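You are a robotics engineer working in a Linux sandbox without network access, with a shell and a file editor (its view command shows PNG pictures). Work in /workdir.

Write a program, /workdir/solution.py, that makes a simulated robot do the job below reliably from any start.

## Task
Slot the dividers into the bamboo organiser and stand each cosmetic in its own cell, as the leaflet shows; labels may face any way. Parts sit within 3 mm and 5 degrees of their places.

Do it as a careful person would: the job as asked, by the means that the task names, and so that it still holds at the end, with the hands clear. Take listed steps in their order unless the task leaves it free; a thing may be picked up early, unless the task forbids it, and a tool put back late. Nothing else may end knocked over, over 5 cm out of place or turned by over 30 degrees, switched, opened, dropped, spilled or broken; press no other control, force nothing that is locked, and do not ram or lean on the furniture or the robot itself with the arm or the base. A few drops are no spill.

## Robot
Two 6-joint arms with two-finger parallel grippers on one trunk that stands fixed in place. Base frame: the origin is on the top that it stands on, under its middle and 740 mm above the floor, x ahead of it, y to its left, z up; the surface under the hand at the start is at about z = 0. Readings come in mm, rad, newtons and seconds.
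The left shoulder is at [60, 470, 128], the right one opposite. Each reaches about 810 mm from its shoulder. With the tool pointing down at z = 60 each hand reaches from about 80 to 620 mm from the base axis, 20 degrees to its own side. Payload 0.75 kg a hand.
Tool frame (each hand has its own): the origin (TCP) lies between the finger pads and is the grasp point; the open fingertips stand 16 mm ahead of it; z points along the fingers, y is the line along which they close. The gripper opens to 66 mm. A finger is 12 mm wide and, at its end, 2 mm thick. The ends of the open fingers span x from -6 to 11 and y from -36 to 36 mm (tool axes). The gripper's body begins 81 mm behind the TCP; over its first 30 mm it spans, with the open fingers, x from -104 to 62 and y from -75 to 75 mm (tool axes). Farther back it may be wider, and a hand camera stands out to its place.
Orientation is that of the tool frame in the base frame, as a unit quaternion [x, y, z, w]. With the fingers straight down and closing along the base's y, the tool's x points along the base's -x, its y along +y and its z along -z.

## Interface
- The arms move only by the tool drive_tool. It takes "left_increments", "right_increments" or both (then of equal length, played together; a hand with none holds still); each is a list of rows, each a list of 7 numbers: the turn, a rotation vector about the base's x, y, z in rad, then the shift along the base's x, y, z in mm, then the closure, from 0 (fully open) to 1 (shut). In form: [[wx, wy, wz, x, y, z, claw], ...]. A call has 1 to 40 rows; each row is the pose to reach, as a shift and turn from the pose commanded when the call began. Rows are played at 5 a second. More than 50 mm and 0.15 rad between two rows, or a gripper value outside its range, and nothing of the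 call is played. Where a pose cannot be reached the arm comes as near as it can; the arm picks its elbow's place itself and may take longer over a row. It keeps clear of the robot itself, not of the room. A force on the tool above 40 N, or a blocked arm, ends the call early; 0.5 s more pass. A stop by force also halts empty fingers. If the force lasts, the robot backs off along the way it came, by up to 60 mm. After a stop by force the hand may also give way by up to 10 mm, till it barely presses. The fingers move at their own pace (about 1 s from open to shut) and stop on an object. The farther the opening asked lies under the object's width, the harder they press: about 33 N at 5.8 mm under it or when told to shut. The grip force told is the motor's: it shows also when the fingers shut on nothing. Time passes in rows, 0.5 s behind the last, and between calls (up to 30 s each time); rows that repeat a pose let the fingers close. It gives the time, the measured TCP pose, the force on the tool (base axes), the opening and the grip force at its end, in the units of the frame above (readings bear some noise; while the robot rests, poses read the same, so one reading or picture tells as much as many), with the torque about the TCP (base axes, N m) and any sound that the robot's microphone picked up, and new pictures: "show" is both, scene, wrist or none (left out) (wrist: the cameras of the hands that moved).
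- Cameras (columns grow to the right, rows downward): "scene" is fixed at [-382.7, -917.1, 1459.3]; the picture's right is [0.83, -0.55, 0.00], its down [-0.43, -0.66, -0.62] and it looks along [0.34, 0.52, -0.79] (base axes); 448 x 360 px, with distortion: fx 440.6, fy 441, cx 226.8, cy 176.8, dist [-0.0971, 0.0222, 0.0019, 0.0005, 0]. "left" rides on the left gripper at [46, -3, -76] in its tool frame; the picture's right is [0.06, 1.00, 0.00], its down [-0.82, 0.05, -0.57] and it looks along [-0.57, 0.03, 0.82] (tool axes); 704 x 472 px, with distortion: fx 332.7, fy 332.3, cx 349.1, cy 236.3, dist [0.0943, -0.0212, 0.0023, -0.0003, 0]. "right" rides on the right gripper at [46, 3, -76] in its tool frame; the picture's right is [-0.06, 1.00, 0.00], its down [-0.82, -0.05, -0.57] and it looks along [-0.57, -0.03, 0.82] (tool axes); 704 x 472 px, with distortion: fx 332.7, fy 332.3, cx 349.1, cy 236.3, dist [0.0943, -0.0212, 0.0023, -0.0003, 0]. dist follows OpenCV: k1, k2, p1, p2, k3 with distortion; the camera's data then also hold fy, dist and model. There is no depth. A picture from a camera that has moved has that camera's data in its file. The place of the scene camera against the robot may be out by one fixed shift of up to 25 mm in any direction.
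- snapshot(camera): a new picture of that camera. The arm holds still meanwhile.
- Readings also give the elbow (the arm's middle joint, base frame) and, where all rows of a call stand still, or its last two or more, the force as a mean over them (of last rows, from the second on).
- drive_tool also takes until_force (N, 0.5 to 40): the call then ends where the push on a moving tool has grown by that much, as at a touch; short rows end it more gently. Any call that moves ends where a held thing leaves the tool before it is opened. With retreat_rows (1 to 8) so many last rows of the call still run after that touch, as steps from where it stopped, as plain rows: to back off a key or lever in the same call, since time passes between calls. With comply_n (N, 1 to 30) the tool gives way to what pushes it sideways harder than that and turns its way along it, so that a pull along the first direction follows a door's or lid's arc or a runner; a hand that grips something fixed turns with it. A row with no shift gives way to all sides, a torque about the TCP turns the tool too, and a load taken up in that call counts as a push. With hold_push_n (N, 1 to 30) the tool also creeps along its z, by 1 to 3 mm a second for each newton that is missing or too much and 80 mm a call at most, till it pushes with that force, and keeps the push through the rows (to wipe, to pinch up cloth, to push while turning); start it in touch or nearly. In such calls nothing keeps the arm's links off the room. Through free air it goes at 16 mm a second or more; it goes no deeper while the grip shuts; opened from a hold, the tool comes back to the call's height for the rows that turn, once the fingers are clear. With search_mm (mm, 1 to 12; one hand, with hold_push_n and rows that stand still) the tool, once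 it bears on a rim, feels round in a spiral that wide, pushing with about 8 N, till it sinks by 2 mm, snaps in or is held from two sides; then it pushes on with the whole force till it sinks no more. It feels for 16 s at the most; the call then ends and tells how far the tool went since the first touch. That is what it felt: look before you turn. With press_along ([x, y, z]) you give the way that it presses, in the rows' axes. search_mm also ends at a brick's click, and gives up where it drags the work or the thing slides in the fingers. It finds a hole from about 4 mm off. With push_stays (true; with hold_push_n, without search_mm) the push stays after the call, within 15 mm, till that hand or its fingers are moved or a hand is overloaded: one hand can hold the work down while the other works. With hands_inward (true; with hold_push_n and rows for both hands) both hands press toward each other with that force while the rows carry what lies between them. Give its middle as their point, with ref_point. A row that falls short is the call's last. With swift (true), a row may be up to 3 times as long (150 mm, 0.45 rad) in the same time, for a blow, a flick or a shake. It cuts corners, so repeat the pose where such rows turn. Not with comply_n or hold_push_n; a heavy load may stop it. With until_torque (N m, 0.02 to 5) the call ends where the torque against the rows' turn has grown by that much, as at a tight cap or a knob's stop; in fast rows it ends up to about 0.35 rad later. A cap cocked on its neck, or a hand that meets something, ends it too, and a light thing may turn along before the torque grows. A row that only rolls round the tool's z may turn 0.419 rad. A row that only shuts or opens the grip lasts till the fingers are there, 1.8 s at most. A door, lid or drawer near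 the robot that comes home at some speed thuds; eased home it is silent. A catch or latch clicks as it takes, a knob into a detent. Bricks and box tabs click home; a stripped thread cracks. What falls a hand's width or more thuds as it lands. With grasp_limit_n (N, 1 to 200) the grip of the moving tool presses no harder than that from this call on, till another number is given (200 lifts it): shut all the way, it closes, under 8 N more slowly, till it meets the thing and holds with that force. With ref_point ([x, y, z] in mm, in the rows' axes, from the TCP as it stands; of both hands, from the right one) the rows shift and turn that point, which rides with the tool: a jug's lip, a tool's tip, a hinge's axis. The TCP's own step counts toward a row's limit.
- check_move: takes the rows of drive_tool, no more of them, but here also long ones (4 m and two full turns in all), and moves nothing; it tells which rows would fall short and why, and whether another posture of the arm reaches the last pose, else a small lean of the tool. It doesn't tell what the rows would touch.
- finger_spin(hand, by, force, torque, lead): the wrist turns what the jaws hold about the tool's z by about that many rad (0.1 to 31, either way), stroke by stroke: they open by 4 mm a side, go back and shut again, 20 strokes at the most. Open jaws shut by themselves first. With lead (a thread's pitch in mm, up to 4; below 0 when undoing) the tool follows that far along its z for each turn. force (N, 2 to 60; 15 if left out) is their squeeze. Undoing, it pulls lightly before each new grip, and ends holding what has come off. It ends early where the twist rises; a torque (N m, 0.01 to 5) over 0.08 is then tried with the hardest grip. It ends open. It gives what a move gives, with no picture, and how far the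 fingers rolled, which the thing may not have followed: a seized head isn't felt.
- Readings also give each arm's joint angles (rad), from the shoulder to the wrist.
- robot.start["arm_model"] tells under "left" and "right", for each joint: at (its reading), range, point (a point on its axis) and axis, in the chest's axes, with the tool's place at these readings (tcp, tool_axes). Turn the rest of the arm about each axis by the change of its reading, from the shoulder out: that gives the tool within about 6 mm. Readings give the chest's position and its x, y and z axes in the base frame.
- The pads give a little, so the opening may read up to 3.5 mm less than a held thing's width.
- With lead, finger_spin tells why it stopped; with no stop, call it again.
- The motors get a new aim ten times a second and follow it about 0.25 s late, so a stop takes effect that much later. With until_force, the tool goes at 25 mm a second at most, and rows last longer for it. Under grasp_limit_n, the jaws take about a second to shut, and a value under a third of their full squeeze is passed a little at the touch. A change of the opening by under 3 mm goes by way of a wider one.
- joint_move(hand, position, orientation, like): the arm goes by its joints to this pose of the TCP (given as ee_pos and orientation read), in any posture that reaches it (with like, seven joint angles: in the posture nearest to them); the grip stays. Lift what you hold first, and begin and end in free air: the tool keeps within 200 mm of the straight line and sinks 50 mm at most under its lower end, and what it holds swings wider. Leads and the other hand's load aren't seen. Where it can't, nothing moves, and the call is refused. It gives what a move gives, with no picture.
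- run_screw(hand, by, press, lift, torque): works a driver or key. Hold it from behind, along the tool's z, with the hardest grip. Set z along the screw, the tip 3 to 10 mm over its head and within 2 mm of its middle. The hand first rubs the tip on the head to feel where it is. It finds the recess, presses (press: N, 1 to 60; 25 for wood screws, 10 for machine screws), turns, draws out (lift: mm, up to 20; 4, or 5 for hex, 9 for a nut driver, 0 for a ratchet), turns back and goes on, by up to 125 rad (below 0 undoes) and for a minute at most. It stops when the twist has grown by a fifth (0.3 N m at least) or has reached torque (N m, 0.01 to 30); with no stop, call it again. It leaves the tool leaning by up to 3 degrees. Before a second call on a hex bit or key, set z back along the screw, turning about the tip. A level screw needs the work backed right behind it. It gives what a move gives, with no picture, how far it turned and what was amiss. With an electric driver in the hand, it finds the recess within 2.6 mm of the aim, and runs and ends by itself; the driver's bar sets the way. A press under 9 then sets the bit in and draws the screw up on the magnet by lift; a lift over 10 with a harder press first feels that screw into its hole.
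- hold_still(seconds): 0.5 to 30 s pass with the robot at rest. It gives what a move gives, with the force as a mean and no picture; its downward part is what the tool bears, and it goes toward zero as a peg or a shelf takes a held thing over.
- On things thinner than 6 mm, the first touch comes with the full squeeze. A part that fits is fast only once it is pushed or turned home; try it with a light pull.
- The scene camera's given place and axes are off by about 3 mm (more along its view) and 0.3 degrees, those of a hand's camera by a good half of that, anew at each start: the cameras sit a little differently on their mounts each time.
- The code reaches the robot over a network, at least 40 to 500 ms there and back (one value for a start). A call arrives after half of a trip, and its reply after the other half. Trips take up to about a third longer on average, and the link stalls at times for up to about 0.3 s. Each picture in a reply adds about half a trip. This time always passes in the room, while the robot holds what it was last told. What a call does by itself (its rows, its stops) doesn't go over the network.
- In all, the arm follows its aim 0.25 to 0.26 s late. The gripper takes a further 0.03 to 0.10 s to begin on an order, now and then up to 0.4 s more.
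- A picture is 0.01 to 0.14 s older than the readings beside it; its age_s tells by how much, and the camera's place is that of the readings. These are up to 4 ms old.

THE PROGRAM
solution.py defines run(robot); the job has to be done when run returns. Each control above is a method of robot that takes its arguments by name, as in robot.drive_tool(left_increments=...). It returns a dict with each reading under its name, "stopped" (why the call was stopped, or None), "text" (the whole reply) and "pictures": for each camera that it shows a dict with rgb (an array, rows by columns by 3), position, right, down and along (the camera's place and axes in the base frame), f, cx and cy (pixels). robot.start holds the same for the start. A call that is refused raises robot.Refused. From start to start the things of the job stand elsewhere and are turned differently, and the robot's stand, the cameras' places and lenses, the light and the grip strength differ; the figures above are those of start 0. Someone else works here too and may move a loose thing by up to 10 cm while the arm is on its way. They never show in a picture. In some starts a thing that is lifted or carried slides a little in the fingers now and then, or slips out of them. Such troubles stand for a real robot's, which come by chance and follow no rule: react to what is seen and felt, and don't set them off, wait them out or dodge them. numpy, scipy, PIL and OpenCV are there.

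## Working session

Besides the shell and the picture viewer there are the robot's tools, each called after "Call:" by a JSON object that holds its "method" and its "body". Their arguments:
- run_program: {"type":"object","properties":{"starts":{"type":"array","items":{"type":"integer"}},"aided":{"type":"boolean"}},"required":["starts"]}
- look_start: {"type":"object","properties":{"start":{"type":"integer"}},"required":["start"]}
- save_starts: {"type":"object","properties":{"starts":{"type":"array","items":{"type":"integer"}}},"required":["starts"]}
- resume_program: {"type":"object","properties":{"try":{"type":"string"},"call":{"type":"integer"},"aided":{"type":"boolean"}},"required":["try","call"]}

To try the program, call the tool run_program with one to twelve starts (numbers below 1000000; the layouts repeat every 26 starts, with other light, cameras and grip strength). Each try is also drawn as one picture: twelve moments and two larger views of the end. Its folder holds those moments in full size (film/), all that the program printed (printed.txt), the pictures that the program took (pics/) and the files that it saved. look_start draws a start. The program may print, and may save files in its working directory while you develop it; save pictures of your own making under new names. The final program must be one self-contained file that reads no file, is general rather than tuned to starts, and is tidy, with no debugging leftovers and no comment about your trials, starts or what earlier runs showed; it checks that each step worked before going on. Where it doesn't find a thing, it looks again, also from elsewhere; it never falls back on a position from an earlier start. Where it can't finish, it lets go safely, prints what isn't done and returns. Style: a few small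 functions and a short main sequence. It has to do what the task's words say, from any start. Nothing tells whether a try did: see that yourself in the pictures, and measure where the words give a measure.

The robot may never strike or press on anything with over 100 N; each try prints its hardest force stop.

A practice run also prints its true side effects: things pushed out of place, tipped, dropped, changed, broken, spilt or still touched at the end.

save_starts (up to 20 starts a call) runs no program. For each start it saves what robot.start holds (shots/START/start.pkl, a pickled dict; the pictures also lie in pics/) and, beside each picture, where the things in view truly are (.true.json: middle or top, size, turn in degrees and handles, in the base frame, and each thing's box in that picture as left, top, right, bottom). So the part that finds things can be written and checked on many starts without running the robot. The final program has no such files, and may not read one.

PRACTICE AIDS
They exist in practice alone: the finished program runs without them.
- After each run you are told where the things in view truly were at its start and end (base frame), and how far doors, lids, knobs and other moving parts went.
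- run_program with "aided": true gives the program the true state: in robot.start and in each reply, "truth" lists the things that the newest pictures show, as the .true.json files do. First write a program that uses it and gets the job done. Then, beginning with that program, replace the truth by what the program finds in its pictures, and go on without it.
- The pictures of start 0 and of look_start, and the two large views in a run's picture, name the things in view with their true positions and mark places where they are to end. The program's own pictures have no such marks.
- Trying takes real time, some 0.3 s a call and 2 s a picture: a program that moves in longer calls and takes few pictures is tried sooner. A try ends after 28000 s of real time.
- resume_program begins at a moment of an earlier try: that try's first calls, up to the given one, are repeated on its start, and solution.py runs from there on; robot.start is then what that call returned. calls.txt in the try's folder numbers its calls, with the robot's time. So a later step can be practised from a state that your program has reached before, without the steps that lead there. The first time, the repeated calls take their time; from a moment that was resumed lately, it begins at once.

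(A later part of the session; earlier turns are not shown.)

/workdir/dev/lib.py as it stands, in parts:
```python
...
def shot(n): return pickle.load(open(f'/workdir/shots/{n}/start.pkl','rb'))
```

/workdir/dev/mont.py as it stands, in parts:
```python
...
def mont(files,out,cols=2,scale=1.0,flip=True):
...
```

```bash
cd /workdir; ls; ls dev src runs v | head -120; cat src/a_core.py; cat src/b_arm.py
```

```text
dev
pics
runs
shots
solution.py
src
start0
v
dev:
base_explore.py
cover.py
edge.py
fits.pkl
geo.py
kin.py
lib.py
mont.py
plot.py
t1.py
t10.py
t2.py
t3.py
t4.py
t5.py
t6.py
t7.py
t8.py
t9.py

runs:
002_start1
004_start0
005_start0
005_start12
006_start12

src:
a_core.py
b_arm.py

v:
a.png
b.png
c.png
lefts.png
scenes0.png
scenes1.png
scenes2.png
"""Build the make-up organiser as its leaflet shows: dividers first, then the cosmetics row by row.

Lengths are in mm. A pose is a 4 x 4 matrix in the base frame; most helpers take stacks of them.
"""
import cv2
import numpy as np
from numpy.linalg import inv, norm
from scipy.spatial.transform import Rotation


class Trouble(Exception):
    """A step did not work out."""


# ---------------------------------------------------------------- poses

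def shift(x=0.0, y=0.0, z=0.0):
    x, y, z = np.broadcast_arrays(x, y, z)
    pose = np.tile(np.eye(4), x.shape + (1, 1))
    pose[..., :3, 3] = np.stack([x, y, z], -1)
    return pose


def turn(axis, angle):
    i, j = {"x": (1, 2), "y": (2, 0), "z": (0, 1)}[axis]
    pose = np.tile(np.eye(4), np.shape(angle) + (1, 1))
    pose[..., i, i] = pose[..., j, j] = np.cos(angle)
    pose[..., j, i], pose[..., i, j] = np.sin(angle), -np.sin(angle)
    return pose


def flat(x, y, yaw, z=0.0):
    return shift(x, y, z) @ turn("z", yaw)


def twist(step):
    """The pose of a rotation vector followed by a shift."""
    pose = np.eye(4)
    pose[:3, :3], pose[:3, 3] = cv2.Rodrigues(np.array(step[:3], float))[0], step[3:]
    return pose


def step_between(start, end):
    """Rotation vector and shift, in base axes, that lead from one pose to another."""
    rotation = Rotation.from_matrix(end[:3, :3] @ start[:3, :3].T).as_rotvec()
    return np.r_[rotation, end[:3, 3] - start[:3, 3]]


def stepped(pose, step):
    moved = twist(step)
    moved[:3, :3], moved[:3, 3] = moved[:3, :3] @ pose[:3, :3], pose[:3, 3] + step[3:]
    return moved


def carry(pose, points):
    return np.asarray(points, float) @ np.swapaxes(pose[..., :3, :3], -1, -2) + pose[..., None, :3, 3]


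def unit(vectors):
    return vectors / (norm(vectors, axis=-1, keepdims=True) + 1e-12)


deg = np.radians
DOWN = turn("y", np.pi)


# ---------------------------------------------------------------- arms

UPPER_ARM, FOREARM, HAND, OPENING = shift(59.55, 0, 300), 300.0, 199.7, 66.0
JOINT_LOW = np.array([-2.95, -1.7, 0.36, -2.0, 0.35, -2.95])
JOINT_HIGH = np.array([2.95, 1.17, 2.95, 2.0, 2.13, 2.95])
FRICTION = np.array([0.0045, 0.011, 0.0055, 0.0015, 0.001, 0.005])
LEVER = np.array([200.0, 200.0, 200.0, 1.0, 1.0, 1.0])


class Arm:
    """One arm in true coordinates: its readings plus the joint offsets found from pictures."""

    def __init__(self, robot, side):
        self.robot, self.side, self.sign = robot, side, 1 if side == "right" else -1
        self.shoulder = shift(60, -470 * self.sign, 128)
        self.offset, self.closure = np.zeros(6), 0.0
        self.read(robot.start)
        self.aim = self.tool_at(self.motors - self.sag(self.motors))

    def links(self, q):
        """Poses of the elbow, the wrist and the tool."""
        q, sign = np.moveaxis(q, -1, 0), self.sign
        elbow = self.shoulder @ turn("z", sign * q[0]) @ turn("y", q[1]) @ UPPER_ARM @ turn("y", q[2])
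        wrist = elbow @ shift(z=FOREARM) @ turn("z", sign * q[3]) @ turn("y", q[4])
        return elbow, wrist, wrist @ turn("z", sign * q[5]) @ shift(z=HAND)

    def tool_at(self, q):
        return self.links(q)[2]

    def joints_for(self, tool):
        wrist = tool[..., :3, 3] - HAND * tool[..., :3, 2] - self.shoulder[:3, 3]
        x, y, z = np.moveaxis(wrist, -1, 0)
        upper, crank = norm(UPPER_ARM[:3, 3]), np.arctan2(UPPER_ARM[0, 3], UPPER_ARM[2, 3])
        bend = np.arccos(np.clip((x * x + y * y + z * z - upper ** 2 - FOREARM ** 2) / (2 * upper * FOREARM), -1, 1))
        waist = np.arctan2(y, x)
        lean = np.arctan2(np.hypot(x, y), z) - np.arctan2(FOREARM * np.sin(bend), upper + FOREARM * np.cos(bend))
        rest = turn("y", -lean - bend) @ turn("z", -waist) @ tool
        return np.stack([self.sign * waist, lean - crank, bend + crank,
                         self.sign * np.arctan2(rest[..., 1, 2], rest[..., 0, 2]),
                         np.arccos(np.clip(rest[..., 2, 2], -1, 1)),
                         self.sign * np.arctan2(rest[..., 2, 1], -rest[..., 2, 0])], -1)

    def slack(self, q):
        """How far the joints stay inside their useful range, in rad."""
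        motors = q - self.offset
        return np.minimum(motors - JOINT_LOW, JOINT_HIGH - motors).min(-1)

    def sag(self, q):
        """How far the soft joints give under the arm's own weight."""
        outward = [np.cos(q[0]), self.sign * np.sin(q[0]), 0]
        elbow, wrist, tool = ((link - self.shoulder)[:3, 3] @ outward for link in self.links(q))
        outer = 0.45 * (elbow + wrist) + 0.5 * wrist + 0.4 * tool
        return np.array([0, 2.7e-5 * (0.4 * elbow + outer), 1.9e-5 * (outer - 1.8 * elbow), 0, 0, 0])

    def read(self, reply):
        """Take the motor angles from the coarse joint readings, refined by the finer tool reading."""
        tool = shift(*reply[self.side + "_ee_pos"])
        tool[:3, :3] = Rotation.from_quat(reply[self.side + "_orientation"]).as_matrix()
        q = np.delete(reply[self.side + "_joint angles"], 2)
        here = self.tool_at(q)
        slopes = np.array([step_between(here, near) for near in self.tool_at(q + 1e-4 * np.eye(6))]) * LEVER / 1e-4
        self.motors = q + np.linalg.solve(slopes @ slopes.T + 4e4 * np.eye(6), slopes @ (step_between(here, tool) * LEVER))
        self.gap, self.force = reply[self.side + "_finger_gap"], np.array(reply[self.side + "_force"])

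    @property
    def q(self):
        return self.motors + self.offset

    @property
    def tool(self):
        return self.tool_at(self.q)

    def send(self, aims, closures, **options):
        """Play commanded poses; raises Trouble if the robot ends the call early."""
        for first in range(0, len(aims), 40):
            part = list(zip(aims, closures))[first:first + 40]
            rows = [[*map(float, step_between(self.aim, aim)), float(closure)] for aim, closure in part]
            reply = self.robot.drive_tool(**{self.side + "_increments": rows}, **options)
            self.read(reply)
            self.aim, self.closure = part[-1]
            if reply["stopped"] or "out of reach" in reply["text"]:
                self.aim = self.tool_at(self.motors - self.sag(self.motors))
                raise Trouble(f"the {self.side} arm stopped short ({reply['stopped'] or 'out of reach'})")

    def follow(self, path, pace=30.0, learn=0.5):
        """Go through joint angles at pace mm a row, pushing through the joints' friction and then easing off.

        The share learn of the miss at the end is put down to an error in the commanded pose.
        """
        goals, last = [], self.q
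        for q in path:
            span = step_between(self.tool_at(last), self.tool_at(q))
            count = int(max(norm(span[3:]) / pace, np.abs(q - last).sum() * 150 / pace, np.abs(q - last).max() * 300 / pace)) + 1
            push = FRICTION * np.clip((q - last) / 0.0015, -1, 1)
            goals += [(goal, push) for goal in np.linspace(last, q, count + 1)[1:]]
            last = q
        goals += [goals[-1]] * 2 + [(last, 0)]
        aims = [self.tool_at(q - self.offset - self.sag(q) + push) for q, push in goals]
        self.send(aims, [self.closure] * len(aims))
        miss = step_between(self.tool_at(last - self.offset), self.tool_at(self.motors))
        self.aim = stepped(self.aim, learn * miss)
        return miss

    def line(self, goal, start=None):
        """Joint angles along the straight way to a tool pose."""
        start = self.tool if start is None else start
        step = step_between(start, goal)
        count = int(norm(step * LEVER) / 15) + 1
        return self.joints_for(np.array([stepped(start, step * k / count) for k in range(1, count + 1)]))

    def glide(self, goal, pace=15.0, learn=0.5):
        return self.follow(self.line(goal), pace, learn)

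    def settle(self, goal, within=1.0, tries=6):
        """Repeat the move to a tool pose until the readings agree with it."""
        for _ in range(tries):
            if norm(step_between(goal, self.tool) * LEVER * [0.4, 0.4, 0.4, 1, 1, 1]) < within:
                return
            self.glide(goal)

    def set_gap(self, gap, rows=1):
        """Open or shut the fingers without moving the hand."""
        closures = np.linspace(self.closure, np.clip(1 - gap / OPENING, 0, 1), rows + 1)[1:]
        self.send([self.aim] * (rows + 1), [*closures, closures[-1]])
```

```bash
cd /workdir; cat dev/geo.py dev/edge.py dev/t5.py dev/lib.py dev/mont.py; cat solution.py
```

```text
import numpy as np, cv2, pickle
from scipy.spatial.transform import Rotation as Rot
from scipy.ndimage import map_coordinates
def T_of(R,p):
    T=np.eye(4); T[:3,:3]=R; T[:3,3]=p; return T
def inv(T): return T_of(T[:3,:3].T,-T[:3,:3].T@T[:3,3])
def app(T,P): return np.asarray(P,float)@T[:3,:3].T+T[:3,3]
def ex(v): return T_of(Rot.from_rotvec(v[:3]).as_matrix(),v[3:])
def lg(T): return np.r_[Rot.from_matrix(T[:3,:3]).as_rotvec(),T[:3,3]]
def show(T):
    v=lg(T); return 'rot %s pos %s'%(np.round(np.degrees(v[:3]),2),np.round(v[3:],2))
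def cam_T(p):
    return T_of(Rot.from_matrix(np.array([p['right'],p['down'],p['along']]).T).as_matrix(),p['position'])
def proj(p,Pc):
    x,y=Pc[...,0]/Pc[...,2],Pc[...,1]/Pc[...,2]; k1,k2,p1,p2,k3=p['dist']; r=x*x+y*y
    g=1+k1*r+k2*r*r+k3*r**3
    return np.stack([p['f']*(x*g+2*p1*x*y+p2*(r+2*x*x))+p['cx'],p['fy']*(y*g+p1*(r+2*y*y)+2*p2*x*y)+p['cy']],-1)
def rays(p,uv):
    K=np.array([[p['f'],0,p['cx']],[0,p['fy'],p['cy']],[0,0,1]])
    n=cv2.undistortPointsIter(np.asarray(uv,float).reshape(-1,1,2),K,np.array(p['dist']),None,None,(3,30,1e-8)).reshape(-1,2)
    return np.c_[n,np.ones(len(n))]
def tool_T(r,side): return T_of(Rot.from_quat(r[side+'_orientation']).as_matrix(),r[side+'_ee_pos'])
def load(run): return pickle.load(open(f'/workdir/runs/{run}/log.pkl','rb'))
def draw(im,p,T,segs,col=(0,255,0),S=1):
    Ti=inv(T)
    for a,b in segs:
        P=app(Ti,np.linspace(a,b,20)); ok=(P[:,2]>10)&(np.hypot(P[:,0],P[:,1])<1.5*P[:,2])
        if ok.sum()<2: continue
        uv=(proj(p,P[ok])+.5)*S-.5
        cv2.polylines(im,[np.round(uv*16).astype(np.int32)],False,col,1,cv2.LINE_AA,4)
def rect(cx,cy,hx,hy,z):
    c=[(cx-hx,cy-hy,z),(cx+hx,cy-hy,z),(cx+hx,cy+hy,z),(cx-hx,cy+hy,z)]
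    return [(np.array(c[i],float),np.array(c[(i+1)%4],float)) for i in range(4)]
from geo import *
def openmask(side):
    m=np.zeros((472,704),np.uint8)
    if side=='left': P=[[(0,203),(240,155),(246,186),(126,472),(0,472)],[(704,241),(462,169),(453,197),(548,472),(704,472)]]
    else: P=[[(0,239),(243,166),(250,196),(157,472),(0,472)],[(704,194),(466,152),(461,183),(580,472),(704,472)]]
    for p in P: cv2.fillPoly(m,[np.array(p)],1)
    return cv2.dilate(m,np.ones((21,21),np.uint8))>0
def seg(a,b,bright,step=5,margin=2):
    a,b=np.array(a,float),np.array(b,float); L=np.linalg.norm(b-a); n=max(1,int((L-2*margin)/step)+1)
    t=(np.linspace(margin,L-margin,n) if n>1 else np.array([L/2]))[:,None]; d=(b-a)/L
    return np.c_[a+t*d,np.tile(d,(n,1)),np.tile(bright,(n,1))]
def rectE(cx,cy,hx,hy,z,s,step=5):
    return np.vstack([seg((cx+k*hx,cy-hy,z),(cx+k*hx,cy+hy,z),(-k*s,0,0),step) for k in(-1,1)]+[seg((cx-hx,cy+k*hy,z),(cx+hx,cy+k*hy,z),(0,-k*s,0),step) for k in(-1,1)])
def feat(p):
    a=p['rgb'].astype(np.float32); return a[...,0]-0.5*a[...,2]
def normals(p,Tci,E):
    P=app(Tci,E[:,:3]); ok=(P[:,2]>20)&(np.hypot(P[:,0],P[:,1])<1.4*P[:,2]); P[~ok]=(0,0,100)
    uv=proj(p,P); t=proj(p,P+E[:,3:6]@Tci[:3,:3].T*.1)-uv; t/=np.linalg.norm(t,axis=1,keepdims=True)+1e-9
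    n=np.c_[-t[:,1],t[:,0]]; b=proj(p,P+E[:,6:9]@Tci[:3,:3].T*.1)-uv; n*=np.sign((n*b).sum(1))[:,None]
    ok&=(uv>3).all(1)&(uv[:,0]<700)&(uv[:,1]<468)
    return uv,t,n,ok
def measure(p,F,mask,Tci,E,R):
    uv,t,n,ok=normals(p,Tci,E)
    ok[ok]&=~mask[uv[ok,1].astype(int),uv[ok,0].astype(int)]
    s=np.arange(-R-1,R+1.01,0.5)
    xy=uv[:,None,None]+s[None,:,None,None]*n[:,None,None]+np.array([-2,-1,0,1,2.])[None,None,:,None]*t[:,None,None]
    pr=map_coordinates(F,[xy[...,1],xy[...,0]],order=1,mode='nearest').mean(2)
    g=pr[:,4:]-pr[:,:-4]; s=s[2:-2]
    k=np.argmax(g*np.exp(-.5*(s/R)**2),1); i=np.arange(len(k)); ok&=(k>0)&(k<len(s)-1); k=np.clip(k,1,len(s)-2)
    a,b,c=g[i,k-1],g[i,k],g[i,k+1]; off=s[k]+.5*np.clip(.5*(a-c)/np.minimum(a-2*b+c,-1e-6),-1,1)
    ok&=b>6
    return ok,uv+n*off[:,None],n,b
def solve(p,Tci,E,m,n,w,sig,prior=None):
    for it in range(4):
        P=app(Tci,E[:,:3]); r=((proj(p,P)-m)*n).sum(1)
        J=np.stack([((proj(p,app(ex(np.eye(6)[k]*1e-5),P))-m)*n).sum(1)-r for k in range(6)],1)/1e-5
        W=w/(1+(r/sig)**2)**2
        H=J.T@(J*W[:,None])+np.diag([300]*3+[.01]*3)*sig**2; Tci=ex(-np.linalg.solve(H,J.T@(W*r)))@Tci
    return Tci,r,H
def coarse(p,F,mask,Tci,E,RR=45):
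    gx,gy=[cv2.Sobel(cv2.GaussianBlur(F,(0,0),1.5),cv2.CV_32F,a,1-a)/8*~mask for a in(1,0)]
    gx,gy=[np.pad(np.clip(g,-10,10),RR+2) for g in(gx,gy)]
    best=(-1e9,)
    for roll in np.radians(np.arange(-6,6.1,1)):
      for sc in (-8,0,8):
        T=ex([0,0,roll,0,0,sc])@Tci; uv,t,n,ok=normals(p,T,E); S=0
        for (u,v),(a,b) in zip(np.round(uv[ok]).astype(int)+2,n[ok]): S=S+a*gx[v:v+2*RR+1:2,u:u+2*RR+1:2]+b*gy[v:v+2*RR+1:2,u:u+2*RR+1:2]
        j,i=np.unravel_index(np.argmax(S),S.shape)
        if S[j,i]>best[0]: best=(S[j,i],T,ok,uv+[2*i-RR,2*j-RR],n)
    _,T,ok,m,n=best
    return solve(p,T,E[ok],m[ok],n[ok],1,5)[0]
def fit(p,side,T0,E,docoarse=True):
    F=feat(p); mask=openmask(side); Tci=inv(T0)
    if docoarse: Tci=coarse(p,F,mask,Tci,E)
    for R in (10,6,4,3,2,2):
        ok,m,n,b=measure(p,F,mask,Tci,E,R)
        Tci,r,H=solve(p,Tci,E[ok],m[ok],n[ok],np.minimum(b[ok]/25,1),R/2.5)
    return inv(Tci),ok,m,n,r,H
from edge import *
from mont import mont
import sys
def model(t=8,bw=5):
    parts=[rectE(295,18,72,94,48,1),rectE(295,18,72-t,94-t,48,-1),rectE(315,18,145,365,8,1,10),rectE(315,18,145-bw,365-bw,8,-1,10)]
    for k,x in enumerate(range(203,420,54)): parts.append(rectE(x,263,2,85.5 if k<2 else 63.5,44,1,10))
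    return np.vstack(parts),np.concatenate([[i]*len(p) for i,p in enumerate(parts)])
if __name__=='__main__':
  E,ids=model(); res=[]; ims=[]
  for run in ['005_start0','005_start12']:
    d=load(run)
    for e in d['log']:
        s=e['side']; p=e['r'].get('pictures',{}).get(s)
        if not p: continue
        T0=cam_T(p); T,ok,m,n,r,H=fit(p,s,T0,E)
        print(s,show(inv(T0)@T),ok.sum(),(abs(r)<1).sum(),'%.2f'%np.median(abs(r)),np.round([np.median(r[ids[ok]==k]) if (ids[ok]==k).any() else 0 for k in range(5)],2))
        res.append(dict(run=run,side=s,T=T,T0=T0,H=H,r={k:v for k,v in e['r'].items() if k!='pictures'},p=p,good=(abs(r)<1).mean()))
        im=p['rgb'][:,:,::-1].copy(); uv=normals(p,inv(T),E)
        for q in uv[0][uv[3]]: cv2.circle(im,tuple(np.round(q).astype(int)),1,(0,255,0),-1)
        ims.append(im)
  pickle.dump(res,open('fits.pkl','wb')); mont(ims[0:32:2],'../v/a.png',4,0.6)
import glob,sys,pickle,json,os
sys.path.insert(0,'/workdir/dev')
for _f in sorted(glob.glob('/workdir/src/[a-y]_*.py')): exec(compile(open(_f).read(),_f,'exec'))
np.set_printoptions(precision=2,suppress=True,linewidth=200)
class Fake:
    def __init__(s,start): s.start=start
def shot(n): return pickle.load(open(f'/workdir/shots/{n}/start.pkl','rb'))
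import sys,cv2,numpy as np,os
def mont(files,out,cols=2,scale=1.0,flip=True):
    ims=[]
    for f in files:
        im=cv2.imread(f) if isinstance(f,str) else f
        if flip and im.shape[1]==704: im=im[::-1,::-1].copy()
        if im.shape[:2]!=(472,704) and isinstance(f,str): im=cv2.resize(im,(704,472))
        if scale!=1: im=cv2.resize(im,None,fx=scale,fy=scale,interpolation=cv2.INTER_AREA if scale<1 else cv2.INTER_CUBIC)
        if isinstance(f,str): cv2.putText(im,os.path.basename(f),(5,18),0,0.55,(0,255,255),1)
        ims.append(im)
    while len(ims)%cols: ims.append(np.zeros_like(ims[0]))
    cv2.imwrite(out,np.vstack([np.hstack(ims[i:i+cols]) for i in range(0,len(ims),cols)]))
if __name__=='__main__':
    mont(sys.argv[4:],sys.argv[1],int(sys.argv[2]),float(sys.argv[3]))
import numpy as np
from scipy.spatial.transform import Rotation as Rot
UP=np.array([59.55,0,300.]); FORE=300.; HAND=199.7
def Rx(a): c,s=np.cos(a),np.sin(a); return np.array([[1,0,0],[0,c,-s],[0,s,c]])
def Ry(a): c,s=np.cos(a),np.sin(a); return np.array([[c,0,s],[0,1,0],[-s,0,c]])
def Rz(a): c,s=np.cos(a),np.sin(a); return np.array([[c,-s,0],[s,c,0],[0,0,1]])
SG={'left':-1,'right':1}
def shoulder(side): return np.array([60,-470*SG[side],128.])
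def chain(side,q):
    s=SG[side]; p0=shoulder(side); R0=Rz(s*q[0]); R1=R0@Ry(q[1]); pe=p0+R1@UP
    R2=R1@Ry(q[2]); pw=pe+R2[:,2]*FORE; R3=R2@Rz(s*q[3]); R4=R3@Ry(q[4]); R5=R4@Rz(s*q[5])
    T=np.eye(4); T[:3,:3]=R5; T[:3,3]=pw+R5[:,2]*HAND
    axes=np.array([s*R0[:,2],R1[:,1],R2[:,1],s*R3[:,2],R4[:,1],s*R5[:,2]]); pts=np.array([p0,p0,pe,pw,pw,pw])
    return T,axes,pts
def fk(side,q): return chain(side,q)[0]
def jac(side,q):
    T,a,p=chain(side,q); return np.vstack([a.T,np.cross(a,T[:3,3]-p).T])
LO=np.array([-3.054,-1.815,0.27,-3.054,-1.832,-3.054]); HI=np.array([3.054,1.221,3.106,3.054,2.199,3.054])
def ik(side,T):
    s=SG[side]; w=T[:3,3]-T[:3,2]*HAND-shoulder(side); a=np.linalg.norm(UP); d=np.linalg.norm(w); b0=np.arctan2(UP[0],UP[2])
    c=(d*d-a*a-FORE**2)/(2*a*FORE)
    if abs(c)>1: return None
    e=np.arccos(c); q0=np.arctan2(w[1],w[0]); q1=np.arctan2(np.hypot(w[0],w[1]),w[2])-np.arctan2(FORE*np.sin(e),a+FORE*np.cos(e))-b0
    M=(Rz(q0)@Ry(q1+e+b0)).T@T[:3,:3]
    return np.array([s*q0,q1,e+b0,s*np.arctan2(M[1,2],M[0,2]),np.arccos(np.clip(M[2,2],-1,1)),s*np.arctan2(M[2,1],-M[2,0])])
def okq(q,m=0.05): return q is not None and np.all(q>LO+m) and np.all(q<HI-m)
def q_of(r,side): return np.delete(np.array(r[side+'_joint angles']),2)
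import numpy as np, pickle, time
from scipy.spatial.transform import Rotation as Rot
DOWN = np.array([[-1,0,0],[0,1,0],[0,0,-1.]])
LOG=[]
def rot(ax,deg): return Rot.from_euler(ax,deg,degrees=True).as_matrix()
def rv(R): return Rot.from_matrix(R).as_rotvec()
class Arm:
    def __init__(s,robot,side):
        s.robot,s.side=robot,side
        s.read(robot.start)
        s.cp,s.cR=s.p.copy(),s.R.copy(); s.claw=0
    def read(s,r):
        s.p=np.array(r[s.side+'_ee_pos'],float); s.R=Rot.from_quat(r[s.side+'_orientation']).as_matrix(); s.r=r
    def go(s,p=None,R=None,claw=None,step=35,hold=1,**kw):
        p=s.cp if p is None else np.array(p,float); R=s.cR if R is None else R
        if claw is not None: s.claw=claw
        w=rv(R@s.cR.T); d=p-s.cp
        n=int(max(1,np.ceil(np.linalg.norm(d)/step),np.ceil(np.linalg.norm(w)/0.12)))
        rows=[list(w*k/n)+list(d*k/n)+[s.claw] for k in list(range(1,n+1))+[n]*hold]
        r=s.robot.drive_tool(**{s.side+'_increments':[[float(x) for x in q] for q in rows]},**kw)
        s.cp,s.cR=p.copy(),R.copy(); s.read(r)
        LOG.append(dict(side=s.side,cp=s.cp.copy(),cR=s.cR.copy(),r=r))
        print(s.side,'cmd',np.round(s.cp,1),'err',np.round(s.p-s.cp,1),'rot',np.round(np.degrees(rv(s.R@s.cR.T)),2),r['stopped'],r[s.side+'_force'],r['clock'])
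        return r
    def snap(s):
        r=s.robot.snapshot(camera=s.side); LOG.append(dict(side=s.side,cp=s.cp.copy(),cR=s.cR.copy(),r=r)); return r
def save(robot): pickle.dump(dict(start=robot.start,log=LOG),open('log.pkl','wb'))
import io,contextlib
def still(A,t):
    r=A.robot.hold_still(seconds=t); LOG.append(dict(side=A.side,cp=A.cp.copy(),cR=A.cR.copy(),r=r,tag='still'))
def run(robot):
  with contextlib.redirect_stdout(io.StringIO()):
    L,R=Arm(robot,'left'),Arm(robot,'right')
    try:
        R.go([300,-300,260],DOWN)
        L.go([295,40,130],rot('z',-90)@DOWN)
        L.go([295,40,100])
        for k in range(8): still(L,0.5)
        for k in range(10): L.go(hold=0)
        for k in range(6): L.go(hold=5)
        for k in range(4): still(L,3)
        for k in range(20): L.go(L.cp-[0,0,1],hold=0)
        for k in range(12): L.go(L.cp-[0,0.3,0],hold=0)
        L.go([317,-25,80],show='wrist')
        L.go([317,-50,75],rot('z',-90)@rot('y',15)@DOWN,show='wrist')
        L.go([300,-20,80],rot('z',-70)@DOWN,show='wrist')
        L.go([280,150,200],rot('z',-90)@DOWN)
        L.go([280,110,170],DOWN)
        R.go([280,-130,250],rot('z',90)@rot('y',-35)@DOWN,show='wrist')
        R.go([340,-110,200],rot('z',100)@rot('y',-45)@DOWN,show='wrist')
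        L.go([280,110,170],rot('z',-45)@DOWN); R.snap()
        L.go([280,110,170],rot('z',-90)@DOWN); R.snap()
        L.go(claw=0.7,hold=4); R.snap()
        R.go([280,-130,250],rot('z',90)@rot('y',-35)@DOWN,show='wrist')
        L.go(claw=0,hold=4); R.snap()
        L.go([280,110,170],rot('z',-135)@DOWN); R.snap()
    finally: save(robot)
```

```bash
cd /workdir; cat dev/t7.py dev/t10.py dev/cover.py; cat shots/1/pics/*scene*.true.json | head -c 3000; ls runs/005_start0 runs/005_start0/pics | head -60
```

```text
from edge import *
from kin import *
from scipy.optimize import least_squares
from scipy.sparse import lil_matrix
np.set_printoptions(precision=2,suppress=True,linewidth=200)
res=pickle.load(open('fits.pkl','rb'))
names=['ox','oy','t','ztop','mx','my','mhx','mhy','bw','mz','dx','dy','dz','dt']
g0=np.array([72,94,8,48,315,18,145,365,5.5,8,203,263,44,2.])
def model(g):
    ox,oy,t,zt,mx,my,mhx,mhy,bw,mz,dx,dy,dz,dt=g
    def R(cx,cy,hx,hy,z,s,st,h0):
        E=rectE(0,0,h0[0],h0[1],0,s,st); E[:,:3]=E[:,:3]*[hx/h0[0],hy/h0[1],0]+[cx,cy,z]; return E
    parts=[R(295,18,ox,oy,zt,1,5,(72,94)),R(295,18,ox-t,oy-t,zt,-1,5,(64,86)),R(mx,my,mhx,mhy,mz,1,10,(145,365)),R(mx,my,mhx-bw,mhy-bw,mz,-1,10,(140,360))]
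    for k in range(5): parts.append(R(dx+54*k,dy,dt,85.5 if k<2 else 63.5,dz,1,10,(2,85.5 if k<2 else 63.5)))
    return np.vstack(parts)
for run in ['005_start0','005_start12']:
  for side in SG:
    D=[e for e in res if e['run']==run and e['side']==side and e['good']>0.72]
    E=model(g0); obs=[]
    for e in D:
        ok,m,n,b=measure(e['p'],feat(e['p']),openmask(side),inv(e['T']),E,2.5); obs.append((ok,m[ok],n[ok],np.minimum(b[ok]/25,1)))
    M=ex(np.mean([lg(inv(tool_T(e['r'],side))@e['T0']) for e in D],0))
    Q=[q_of(e['r'],side) for e in D]; dT=[inv(fk(side,q)@M)@e['T0'] for q,e in zip(Q,D)]
    ng=len(g0); gs=np.array([.01,.01,1,.01,1,1,1,1,2,1,1,1,1,1])
    def f(x):
        E=model(g0+x[18:18+ng]); out=[]; V=x[18+ng:].reshape(-1,6)
        for e,q,o,v,d in zip(D,Q,obs,V,dT):
            p=dict(e['p']); p['f']*=1+x[12]; p['fy']*=1+x[12]+x[17]; p['cx']+=x[13]; p['cy']+=x[14]; p['dist']=p['dist']+[x[15],x[16],0,0,0]
            T=fk(side,q+x[:6]+v)@M@d@ex(x[6:12]); r=((proj(p,app(inv(T),E[o[0],:3]))-o[1])*o[2]).sum(1)
            out.append(o[3]*np.sign(r)*np.sqrt(np.log1p((r/.5)**2))*.5/.6)
        return np.r_[np.concatenate(out),x[6:9]/0.005,x[9:12]/3,x[18:18+ng]/gs,V.ravel()/0.002]
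    N=18+ng+6*len(D); x=np.zeros(N)
    def f0(y):
        return np.concatenate([lg(inv(fk(side,q+y[:6])@M@d@ex(y[6:]))@e['T'])*([250]*3+[1]*3) for e,q,d in zip(D,Q,dT)]+[y[6:9]*100,y[9:]*.2])
    x[:12]=least_squares(f0,np.zeros(12)).x
    s=least_squares(f,x,x_scale='jac',max_nfev=25); x=s.x
    print(run,side,'off',np.degrees(x[:6]),'mount',np.degrees(x[6:9]),x[9:12],'f%%,cx,cy,k1,k2,asp',x[12:18]*[100,1,1,100,100,100])
    print('   ',dict(zip(names,np.round(g0+x[18:18+ng],2).tolist())))
    print('    joint resid mrad',x[18+ng:].reshape(-1,6).std(0)*1e3)
from edge import *
from kin import *
from t5 import model
from mont import mont
def rectify(p,T,O,U,V,ur,vr,S,gridstep=10,gam=.6):
    u=np.arange(ur[0],ur[1],1/S); v=np.arange(vr[1],vr[0],-1/S); P=np.array(O)+u[None,:,None]*np.array(U)+v[:,None,None]*np.array(V)
    uv=proj(p,app(inv(T),P)).astype(np.float32)
    im=cv2.remap(np.uint8(255*(p['rgb'][:,:,::-1]/255)**gam),uv[...,0],uv[...,1],cv2.INTER_CUBIC); ov=im.copy()
    for a in range(int(np.ceil(ur[0]/gridstep))*gridstep,ur[1],gridstep):
        x=int(round((a-ur[0])*S)); cv2.line(ov,(x,0),(x,im.shape[0]),(0,255,255)); cv2.putText(im,str(a),(x-8,im.shape[0]-3),0,.33,(0,255,0))
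    for a in range(int(np.ceil(vr[0]/gridstep))*gridstep,vr[1],gridstep):
        y=int(round((vr[1]-a)*S)); cv2.line(ov,(0,y),(im.shape[1],y),(0,255,255)); cv2.putText(im,str(a),(0,y+3),0,.33,(0,255,0))
    return cv2.addWeighted(im,.8,ov,.2,0)
if __name__=='__main__':
    d=load('006_start12'); off={'left':np.radians([-1.69,-.21,-.22,3.54,1.23,2.49])}
    E,_=model(); ims=[]; pics=[]
    for e in d['log']:
        if e['side']=='left': ql=q_of(e['r'],'left')
        for s,p in e['r'].get('pictures',{}).items():
            T,ok,m,n,r,H=fit(p,s,cam_T(p),E); pics.append((p,T,fk('left',ql+off['left']))); print(s,(abs(r)<1).mean(),show(inv(cam_T(p))@T))
    p,T,G=pics[3]; a=rectify(p,inv(G)@T,(0,0,0),(-1,0,0),(0,0,-1),(-100,140),(-30,240),3.3)
    p,T,G=pics[9]; b=rectify(p,inv(G)@T,(0,0,0),(0,1,0),(0,0,-1),(-120,120),(-30,240),3.3)
    cv2.imwrite('../v/a.png',np.hstack([a,b]))
    p,T,G=pics[1]; a=rectify(p,T,(295,18-86+4,0),(-1,0,0),(0,0,1),(-40,40),(5,55),10,2,.8)
    p,T,G=pics[0]; b=rectify(p,T,(295,18-86,0),(-1,0,0),(0,0,1),(-70,10),(5,55),10,2,.8)
    d=load('004_start0'); p=d['log'][14]['r']['pictures']['right']; T=fit(p,'right',cam_T(p),E)[0]
    p=d['log'][8]['r']['pictures']['right']; T=fit(p,'right',cam_T(p),E)[0]
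    c=rectify(p,T,(295,18,48),(0,-1,0),(1,0,0),(40,120),(-50,0),10,2,.8)
    p=d['log'][18]['r']['pictures']['left']; T=fit(p,'left',cam_T(p),E)[0]
    e=rectify(p,T,(255,263,0),(0,-1,0),(0,0,1),(-20,60),(0,50),10,2,.8)
    p=d['log'][19]['r']['pictures']['left']; T=fit(p,'left',cam_T(p),E)[0]
    f=rectify(p,T,(363,263,0),(0,-1,0),(0,0,1),(-10,70),(0,50),10,2,.7)
    mont([a,b,c,e,f],'../v/b.png',2,1,False)
from lib import *
from edge import openmask
st=shot(0); arms={s:Arm(Fake(st),s) for s in('left','right')}
def camT(p):
    T=shift(*p['position']); T[:3,:3]=Rotation.from_matrix(np.array([p['right'],p['down'],p['along']]).T).as_matrix(); return T
M={s:inv(a.tool)@camT(st['pictures'][s]) for s,a in arms.items()}; masks={s:cv2.dilate(openmask(s).astype(np.uint8),np.ones((15,15)))>0 for s in arms}
G=np.array([(x,y) for x in range(40,601,20) for y in range(-480,261,20) if not(x>520 and y>-170) and np.hypot(x-60,y+470)>100 and not(y<-420 and x>330)])
def sees(s,T,P):
    C=T@M[s]; c=carry(inv(C),P); uv=c[:,:2]/np.maximum(c[:,2:],1); uv=uv*(1+.0943*(uv**2).sum(1,keepdims=True))*332.5+[349,236]
    ok=(c[:,2]>1)&(uv>12).all(1)&(uv<[692,460]).all(1); ok[ok]&=~masks[s][uv[ok,1].astype(int),uv[ok,0].astype(int)]
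    return ok
def vis(s,T):
    ok=np.ones(len(G),bool)
    for z in (5,80): ok&=sees(s,T,np.c_[G,np.full(len(G),z)])
    d=(T@M[s])[:3,3]-np.c_[G,np.full(len(G),40)]; r=norm(d,axis=1)
    return ok*np.clip((560-r)/200,0,1),unit(d)
rng=np.random.default_rng(0); C=[]
for s,a in arms.items():
    for k in range(9000):
        v=(10*rng.integers(12,46),-a.sign*10*rng.integers(-6,42),10*rng.integers(20,30),15*rng.integers(-12,13),5*rng.integers(-2,6))
        T=flat(v[0],v[1],deg(v[3]),v[2])@turn('y',deg(v[4]))@DOWN; q=a.joints_for(T)
        if a.slack(q)<.1 or abs(q[5])>2.5: continue
        P=carry(T,[(-118,0,-110),(0,77,-90),(0,-77,-90),(62,0,-80),(0,0,-200)])
        if P[:,0].max()>490 or np.hypot(*P[:,:2].T).min()<120: continue
        C.append((s,v,T,*vis(s,T)))
print(len(C))
def score(ch):
    I=np.zeros((len(G),3,3))
    for c in ch: I+=c[3][:,None,None]*(np.eye(3)-c[4][:,:,None]*c[4][:,None])
    return I
def val(I): 
    d=np.linalg.det(I+.05*np.eye(3)); return (d/(d+2.0)).sum(-1)
rim=np.array([(x,y,48) for x in(225,415) for y in(-110,150)])
first={s:max([c for c in C if c[0]==s and abs(c[1][3])<=30],key=lambda c:sees(s,c[2],np.array([(x,y,48) for x in range(215,430,20) for y in range(-130,170,20)])).sum()) for s in arms}
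ch=list(first.values()); Is=np.array([score([c]) for c in C],np.float32)
for k in range(12): ch.append(C[int(np.argmax(val(score(ch)+Is)))])
for rep in range(2):
    for k in range(2,len(ch)): ch[k]=C[int(np.argmax(val(score(ch[:k]+ch[k+1:])+Is)))]
for c in ch: print(c[0],tuple(map(int,c[1])),arms[c[0]].joints_for(c[2]))
n=sum((c[3]>0.2)*1 for c in ch); im=np.full((29,38),' ')
for (x,y),k in zip(G,n): im[(600-x)//20,(260-y)//20]=str(min(k,9))
print('\n'.join(''.join(r) for r in im))
{"time_s": 0.0, "things": [{"name": "long divider", "centre": [253.0, 263.0, 26.0], "size": [171.0, 4.0, 36.0], "yaw": -90.0, "tilt": 0, "foot_top_z": [8.0, 44.0], "box": [162, 126, 184, 160]}, {"name": "long divider", "centre": [307.0, 263.0, 26.0], "size": [171.0, 4.0, 36.0], "yaw": -90.0, "tilt": 0, "foot_top_z": [8.0, 44.0], "box": [175, 122, 198, 155]}, {"name": "short divider", "centre": [361.0, 263.0, 26.0], "size": [127.0, 4.0, 36.0], "yaw": -90.0, "tilt": 0, "foot_top_z": [8.0, 44.0], "box": [192, 120, 209, 147]}, {"name": "short divider", "centre": [415.0, 263.0, 26.0], "size": [127.0, 4.0, 36.0], "yaw": -90.0, "tilt": 0, "foot_top_z": [8.0, 44.0], "box": [204, 116, 223, 142]}, {"name": "short divider", "centre": [469.0, 263.0, 26.0], "size": [127.0, 4.0, 36.0], "yaw": -90.0, "tilt": 0, "foot_top_z": [8.0, 44.0], "box": [217, 113, 235, 137]}, {"name": "face mist", "centre": [226.0, -32.0, 62.0], "size": [30.0, 30.0, 108.0], "yaw": -153.0, "tilt": 0, "foot_top_z": [8.0, 116.0], "box": [199, 173, 210, 204]}, {"name": "lip gloss", "centre": [397.0, -297.0, 57.0], "size": [22.0, 22.0, 98.0], "yaw": -90.0, "tilt": 0, "foot_top_z": [8.0, 106.0], "box": [299, 211, 312, 240]}, {"name": "kabuki brush", "centre": [498.0, 35.0, 54.0], "size": [34.0, 34.0, 91.0], "yaw": -153.0, "tilt": 0, "foot_top_z":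 [8.0, 99.0], "box": [263, 137, 274, 163]}, {"name": "red lipstick", "centre": [509.0, -296.0, 46.0], "size": [22.0, 22.0, 76.0], "yaw": 127.0, "tilt": 0, "foot_top_z": [8.0, 84.0], "box": [329, 202, 340, 225]}, {"name": "pink lipstick", "centre": [283.0, -387.0, 11.0], "size": [22.0, 22.0, 76.0], "yaw": 179.0, "tilt": 90, "foot_top_z": [-5.0, 27.0], "box": [277, 263, 300, 290]}, {"name": "orange lipstick", "centre": [464.0, -119.0, 46.0], "size": [22.0, 22.0, 76.0], "yaw": -99.0, "tilt": 0, "foot_top_z": [8.0, 84.0], "box": [283, 171, 291, 187]}, {"name": "blush stick", "centre": [478.0, -45.0, 43.0], "size": [29.0, 29.0, 70.0], "yaw": -177.0, "tilt": 0, "foot_top_z": [8.0, 78.0], "box": [271, 157, 282, 179]}, {"name": "blue nail varnish", "centre": [224.0, -94.0, 45.0], "size": [30.0, 30.0, 74.0], "yaw": 77.0, "tilt": 0, "foot_top_z": [8.0, 82.0], "box": [210, 195, 216, 216]}, {"name": "green nail varnish", "centre": [159.0, -383.0, 37.0], "size": [30.0, 30.0, 74.0], "yaw": -121.0, "tilt": 0, "foot_top_z": [0.0, 74.0], "box": [241, 280, 254, 303]}, {"name": "yellow nail varnish", "centre": [163.0, -211.0, 37.0], "size": [30.0, 30.0, 74.0], "yaw": -141.0, "tilt": 0, "foot_top_z": [0.0, 74.0], "box": [211, 233, 216, 255]}, {"name": "pink t-shirt", "centre": [434.0, -506.0, 41.0], "corners": [[336.0, -434.0, 17.0], [381.0, -578.0, 10.0], [537.0, -570.0, 16.0], [491.0, -428.0, 21.0]], "top_z": 132.0, "own_corners": [[515.0, -510.0, 6.0], [429.0, -529.0, 6.0], [413.0, -424.0, 15.0], [492.0, -565.0, 10.0]], "lies_open": 0.16, "neck": [339.0, -453.0, 6.0], "box": [328, 247, 407, 310]}]}runs/005_start0:
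calls.txt
film
film.png
log.pkl
pics
printed.txt
solution.py

runs/005_start0/pics:
000_left.json
000_left.png
000_right.json
000_right.png
000_scene.json
000_scene.png
058_left.json
058_left.png
060_left.json
060_left.png
061_left.json
061_left.png
063_left.json
063_left.png
064_left.json
064_left.png
066_left.json
066_left.png
067_left.json
067_left.png
069_left.json
069_left.png
071_left.json
071_left.png
072_left.json
072_left.png
074_left.json
074_left.png
075_left.json
075_left.png
076_left.json
076_left.png
078_left.json
078_left.png
079_left.json
079_left.png
081_left.json
081_left.png
138_right.json
138_right.png
139_right.json
139_right.png
141_right.json
141_right.png
142_right.json
142_right.png
143_right.json
143_right.png
144_right.json
144_right.png
```

View /workdir/start0/pics/000_scene.png

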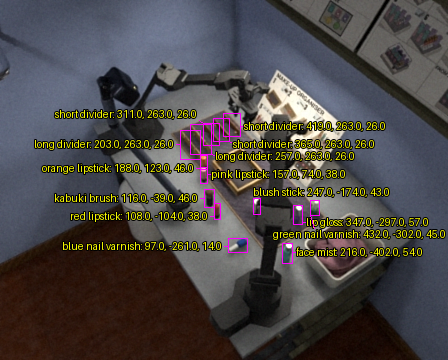

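View /workdir/start0/pics/000_left.png

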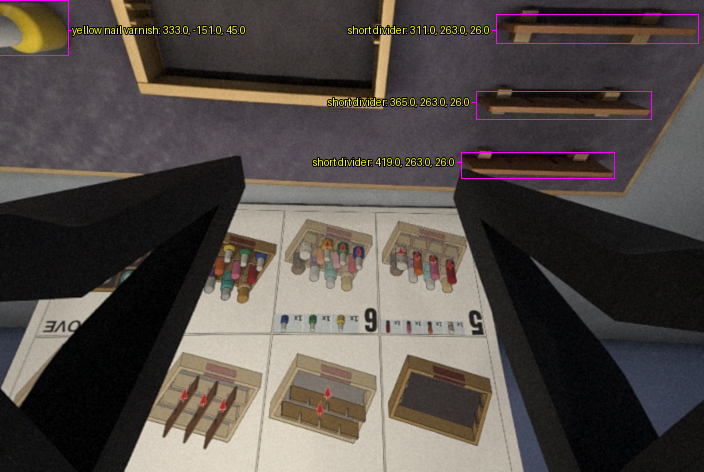

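```bash
cd /workdir/dev; cat > t11.py <<'E'
from lib import *
from mont import mont
ims=[]
for n in range(26):
    p=shot(n)['pictures']['scene']; im=p['rgb'][:,:,::-1]
    im=np.uint8(255*(im/255)**.7)[60:330,170:448]
    im=cv2.resize(im,None,fx=1.15,fy=1.15,interpolation=cv2.INTER_CUBIC); cv2.putText(im,str(n),(5,15),0,.5,(0,255,255)); ims.append(im)
mont(ims[:24],'../v/a.png',6,1,False)
E
python t11.py
```

```text
(no output)
```

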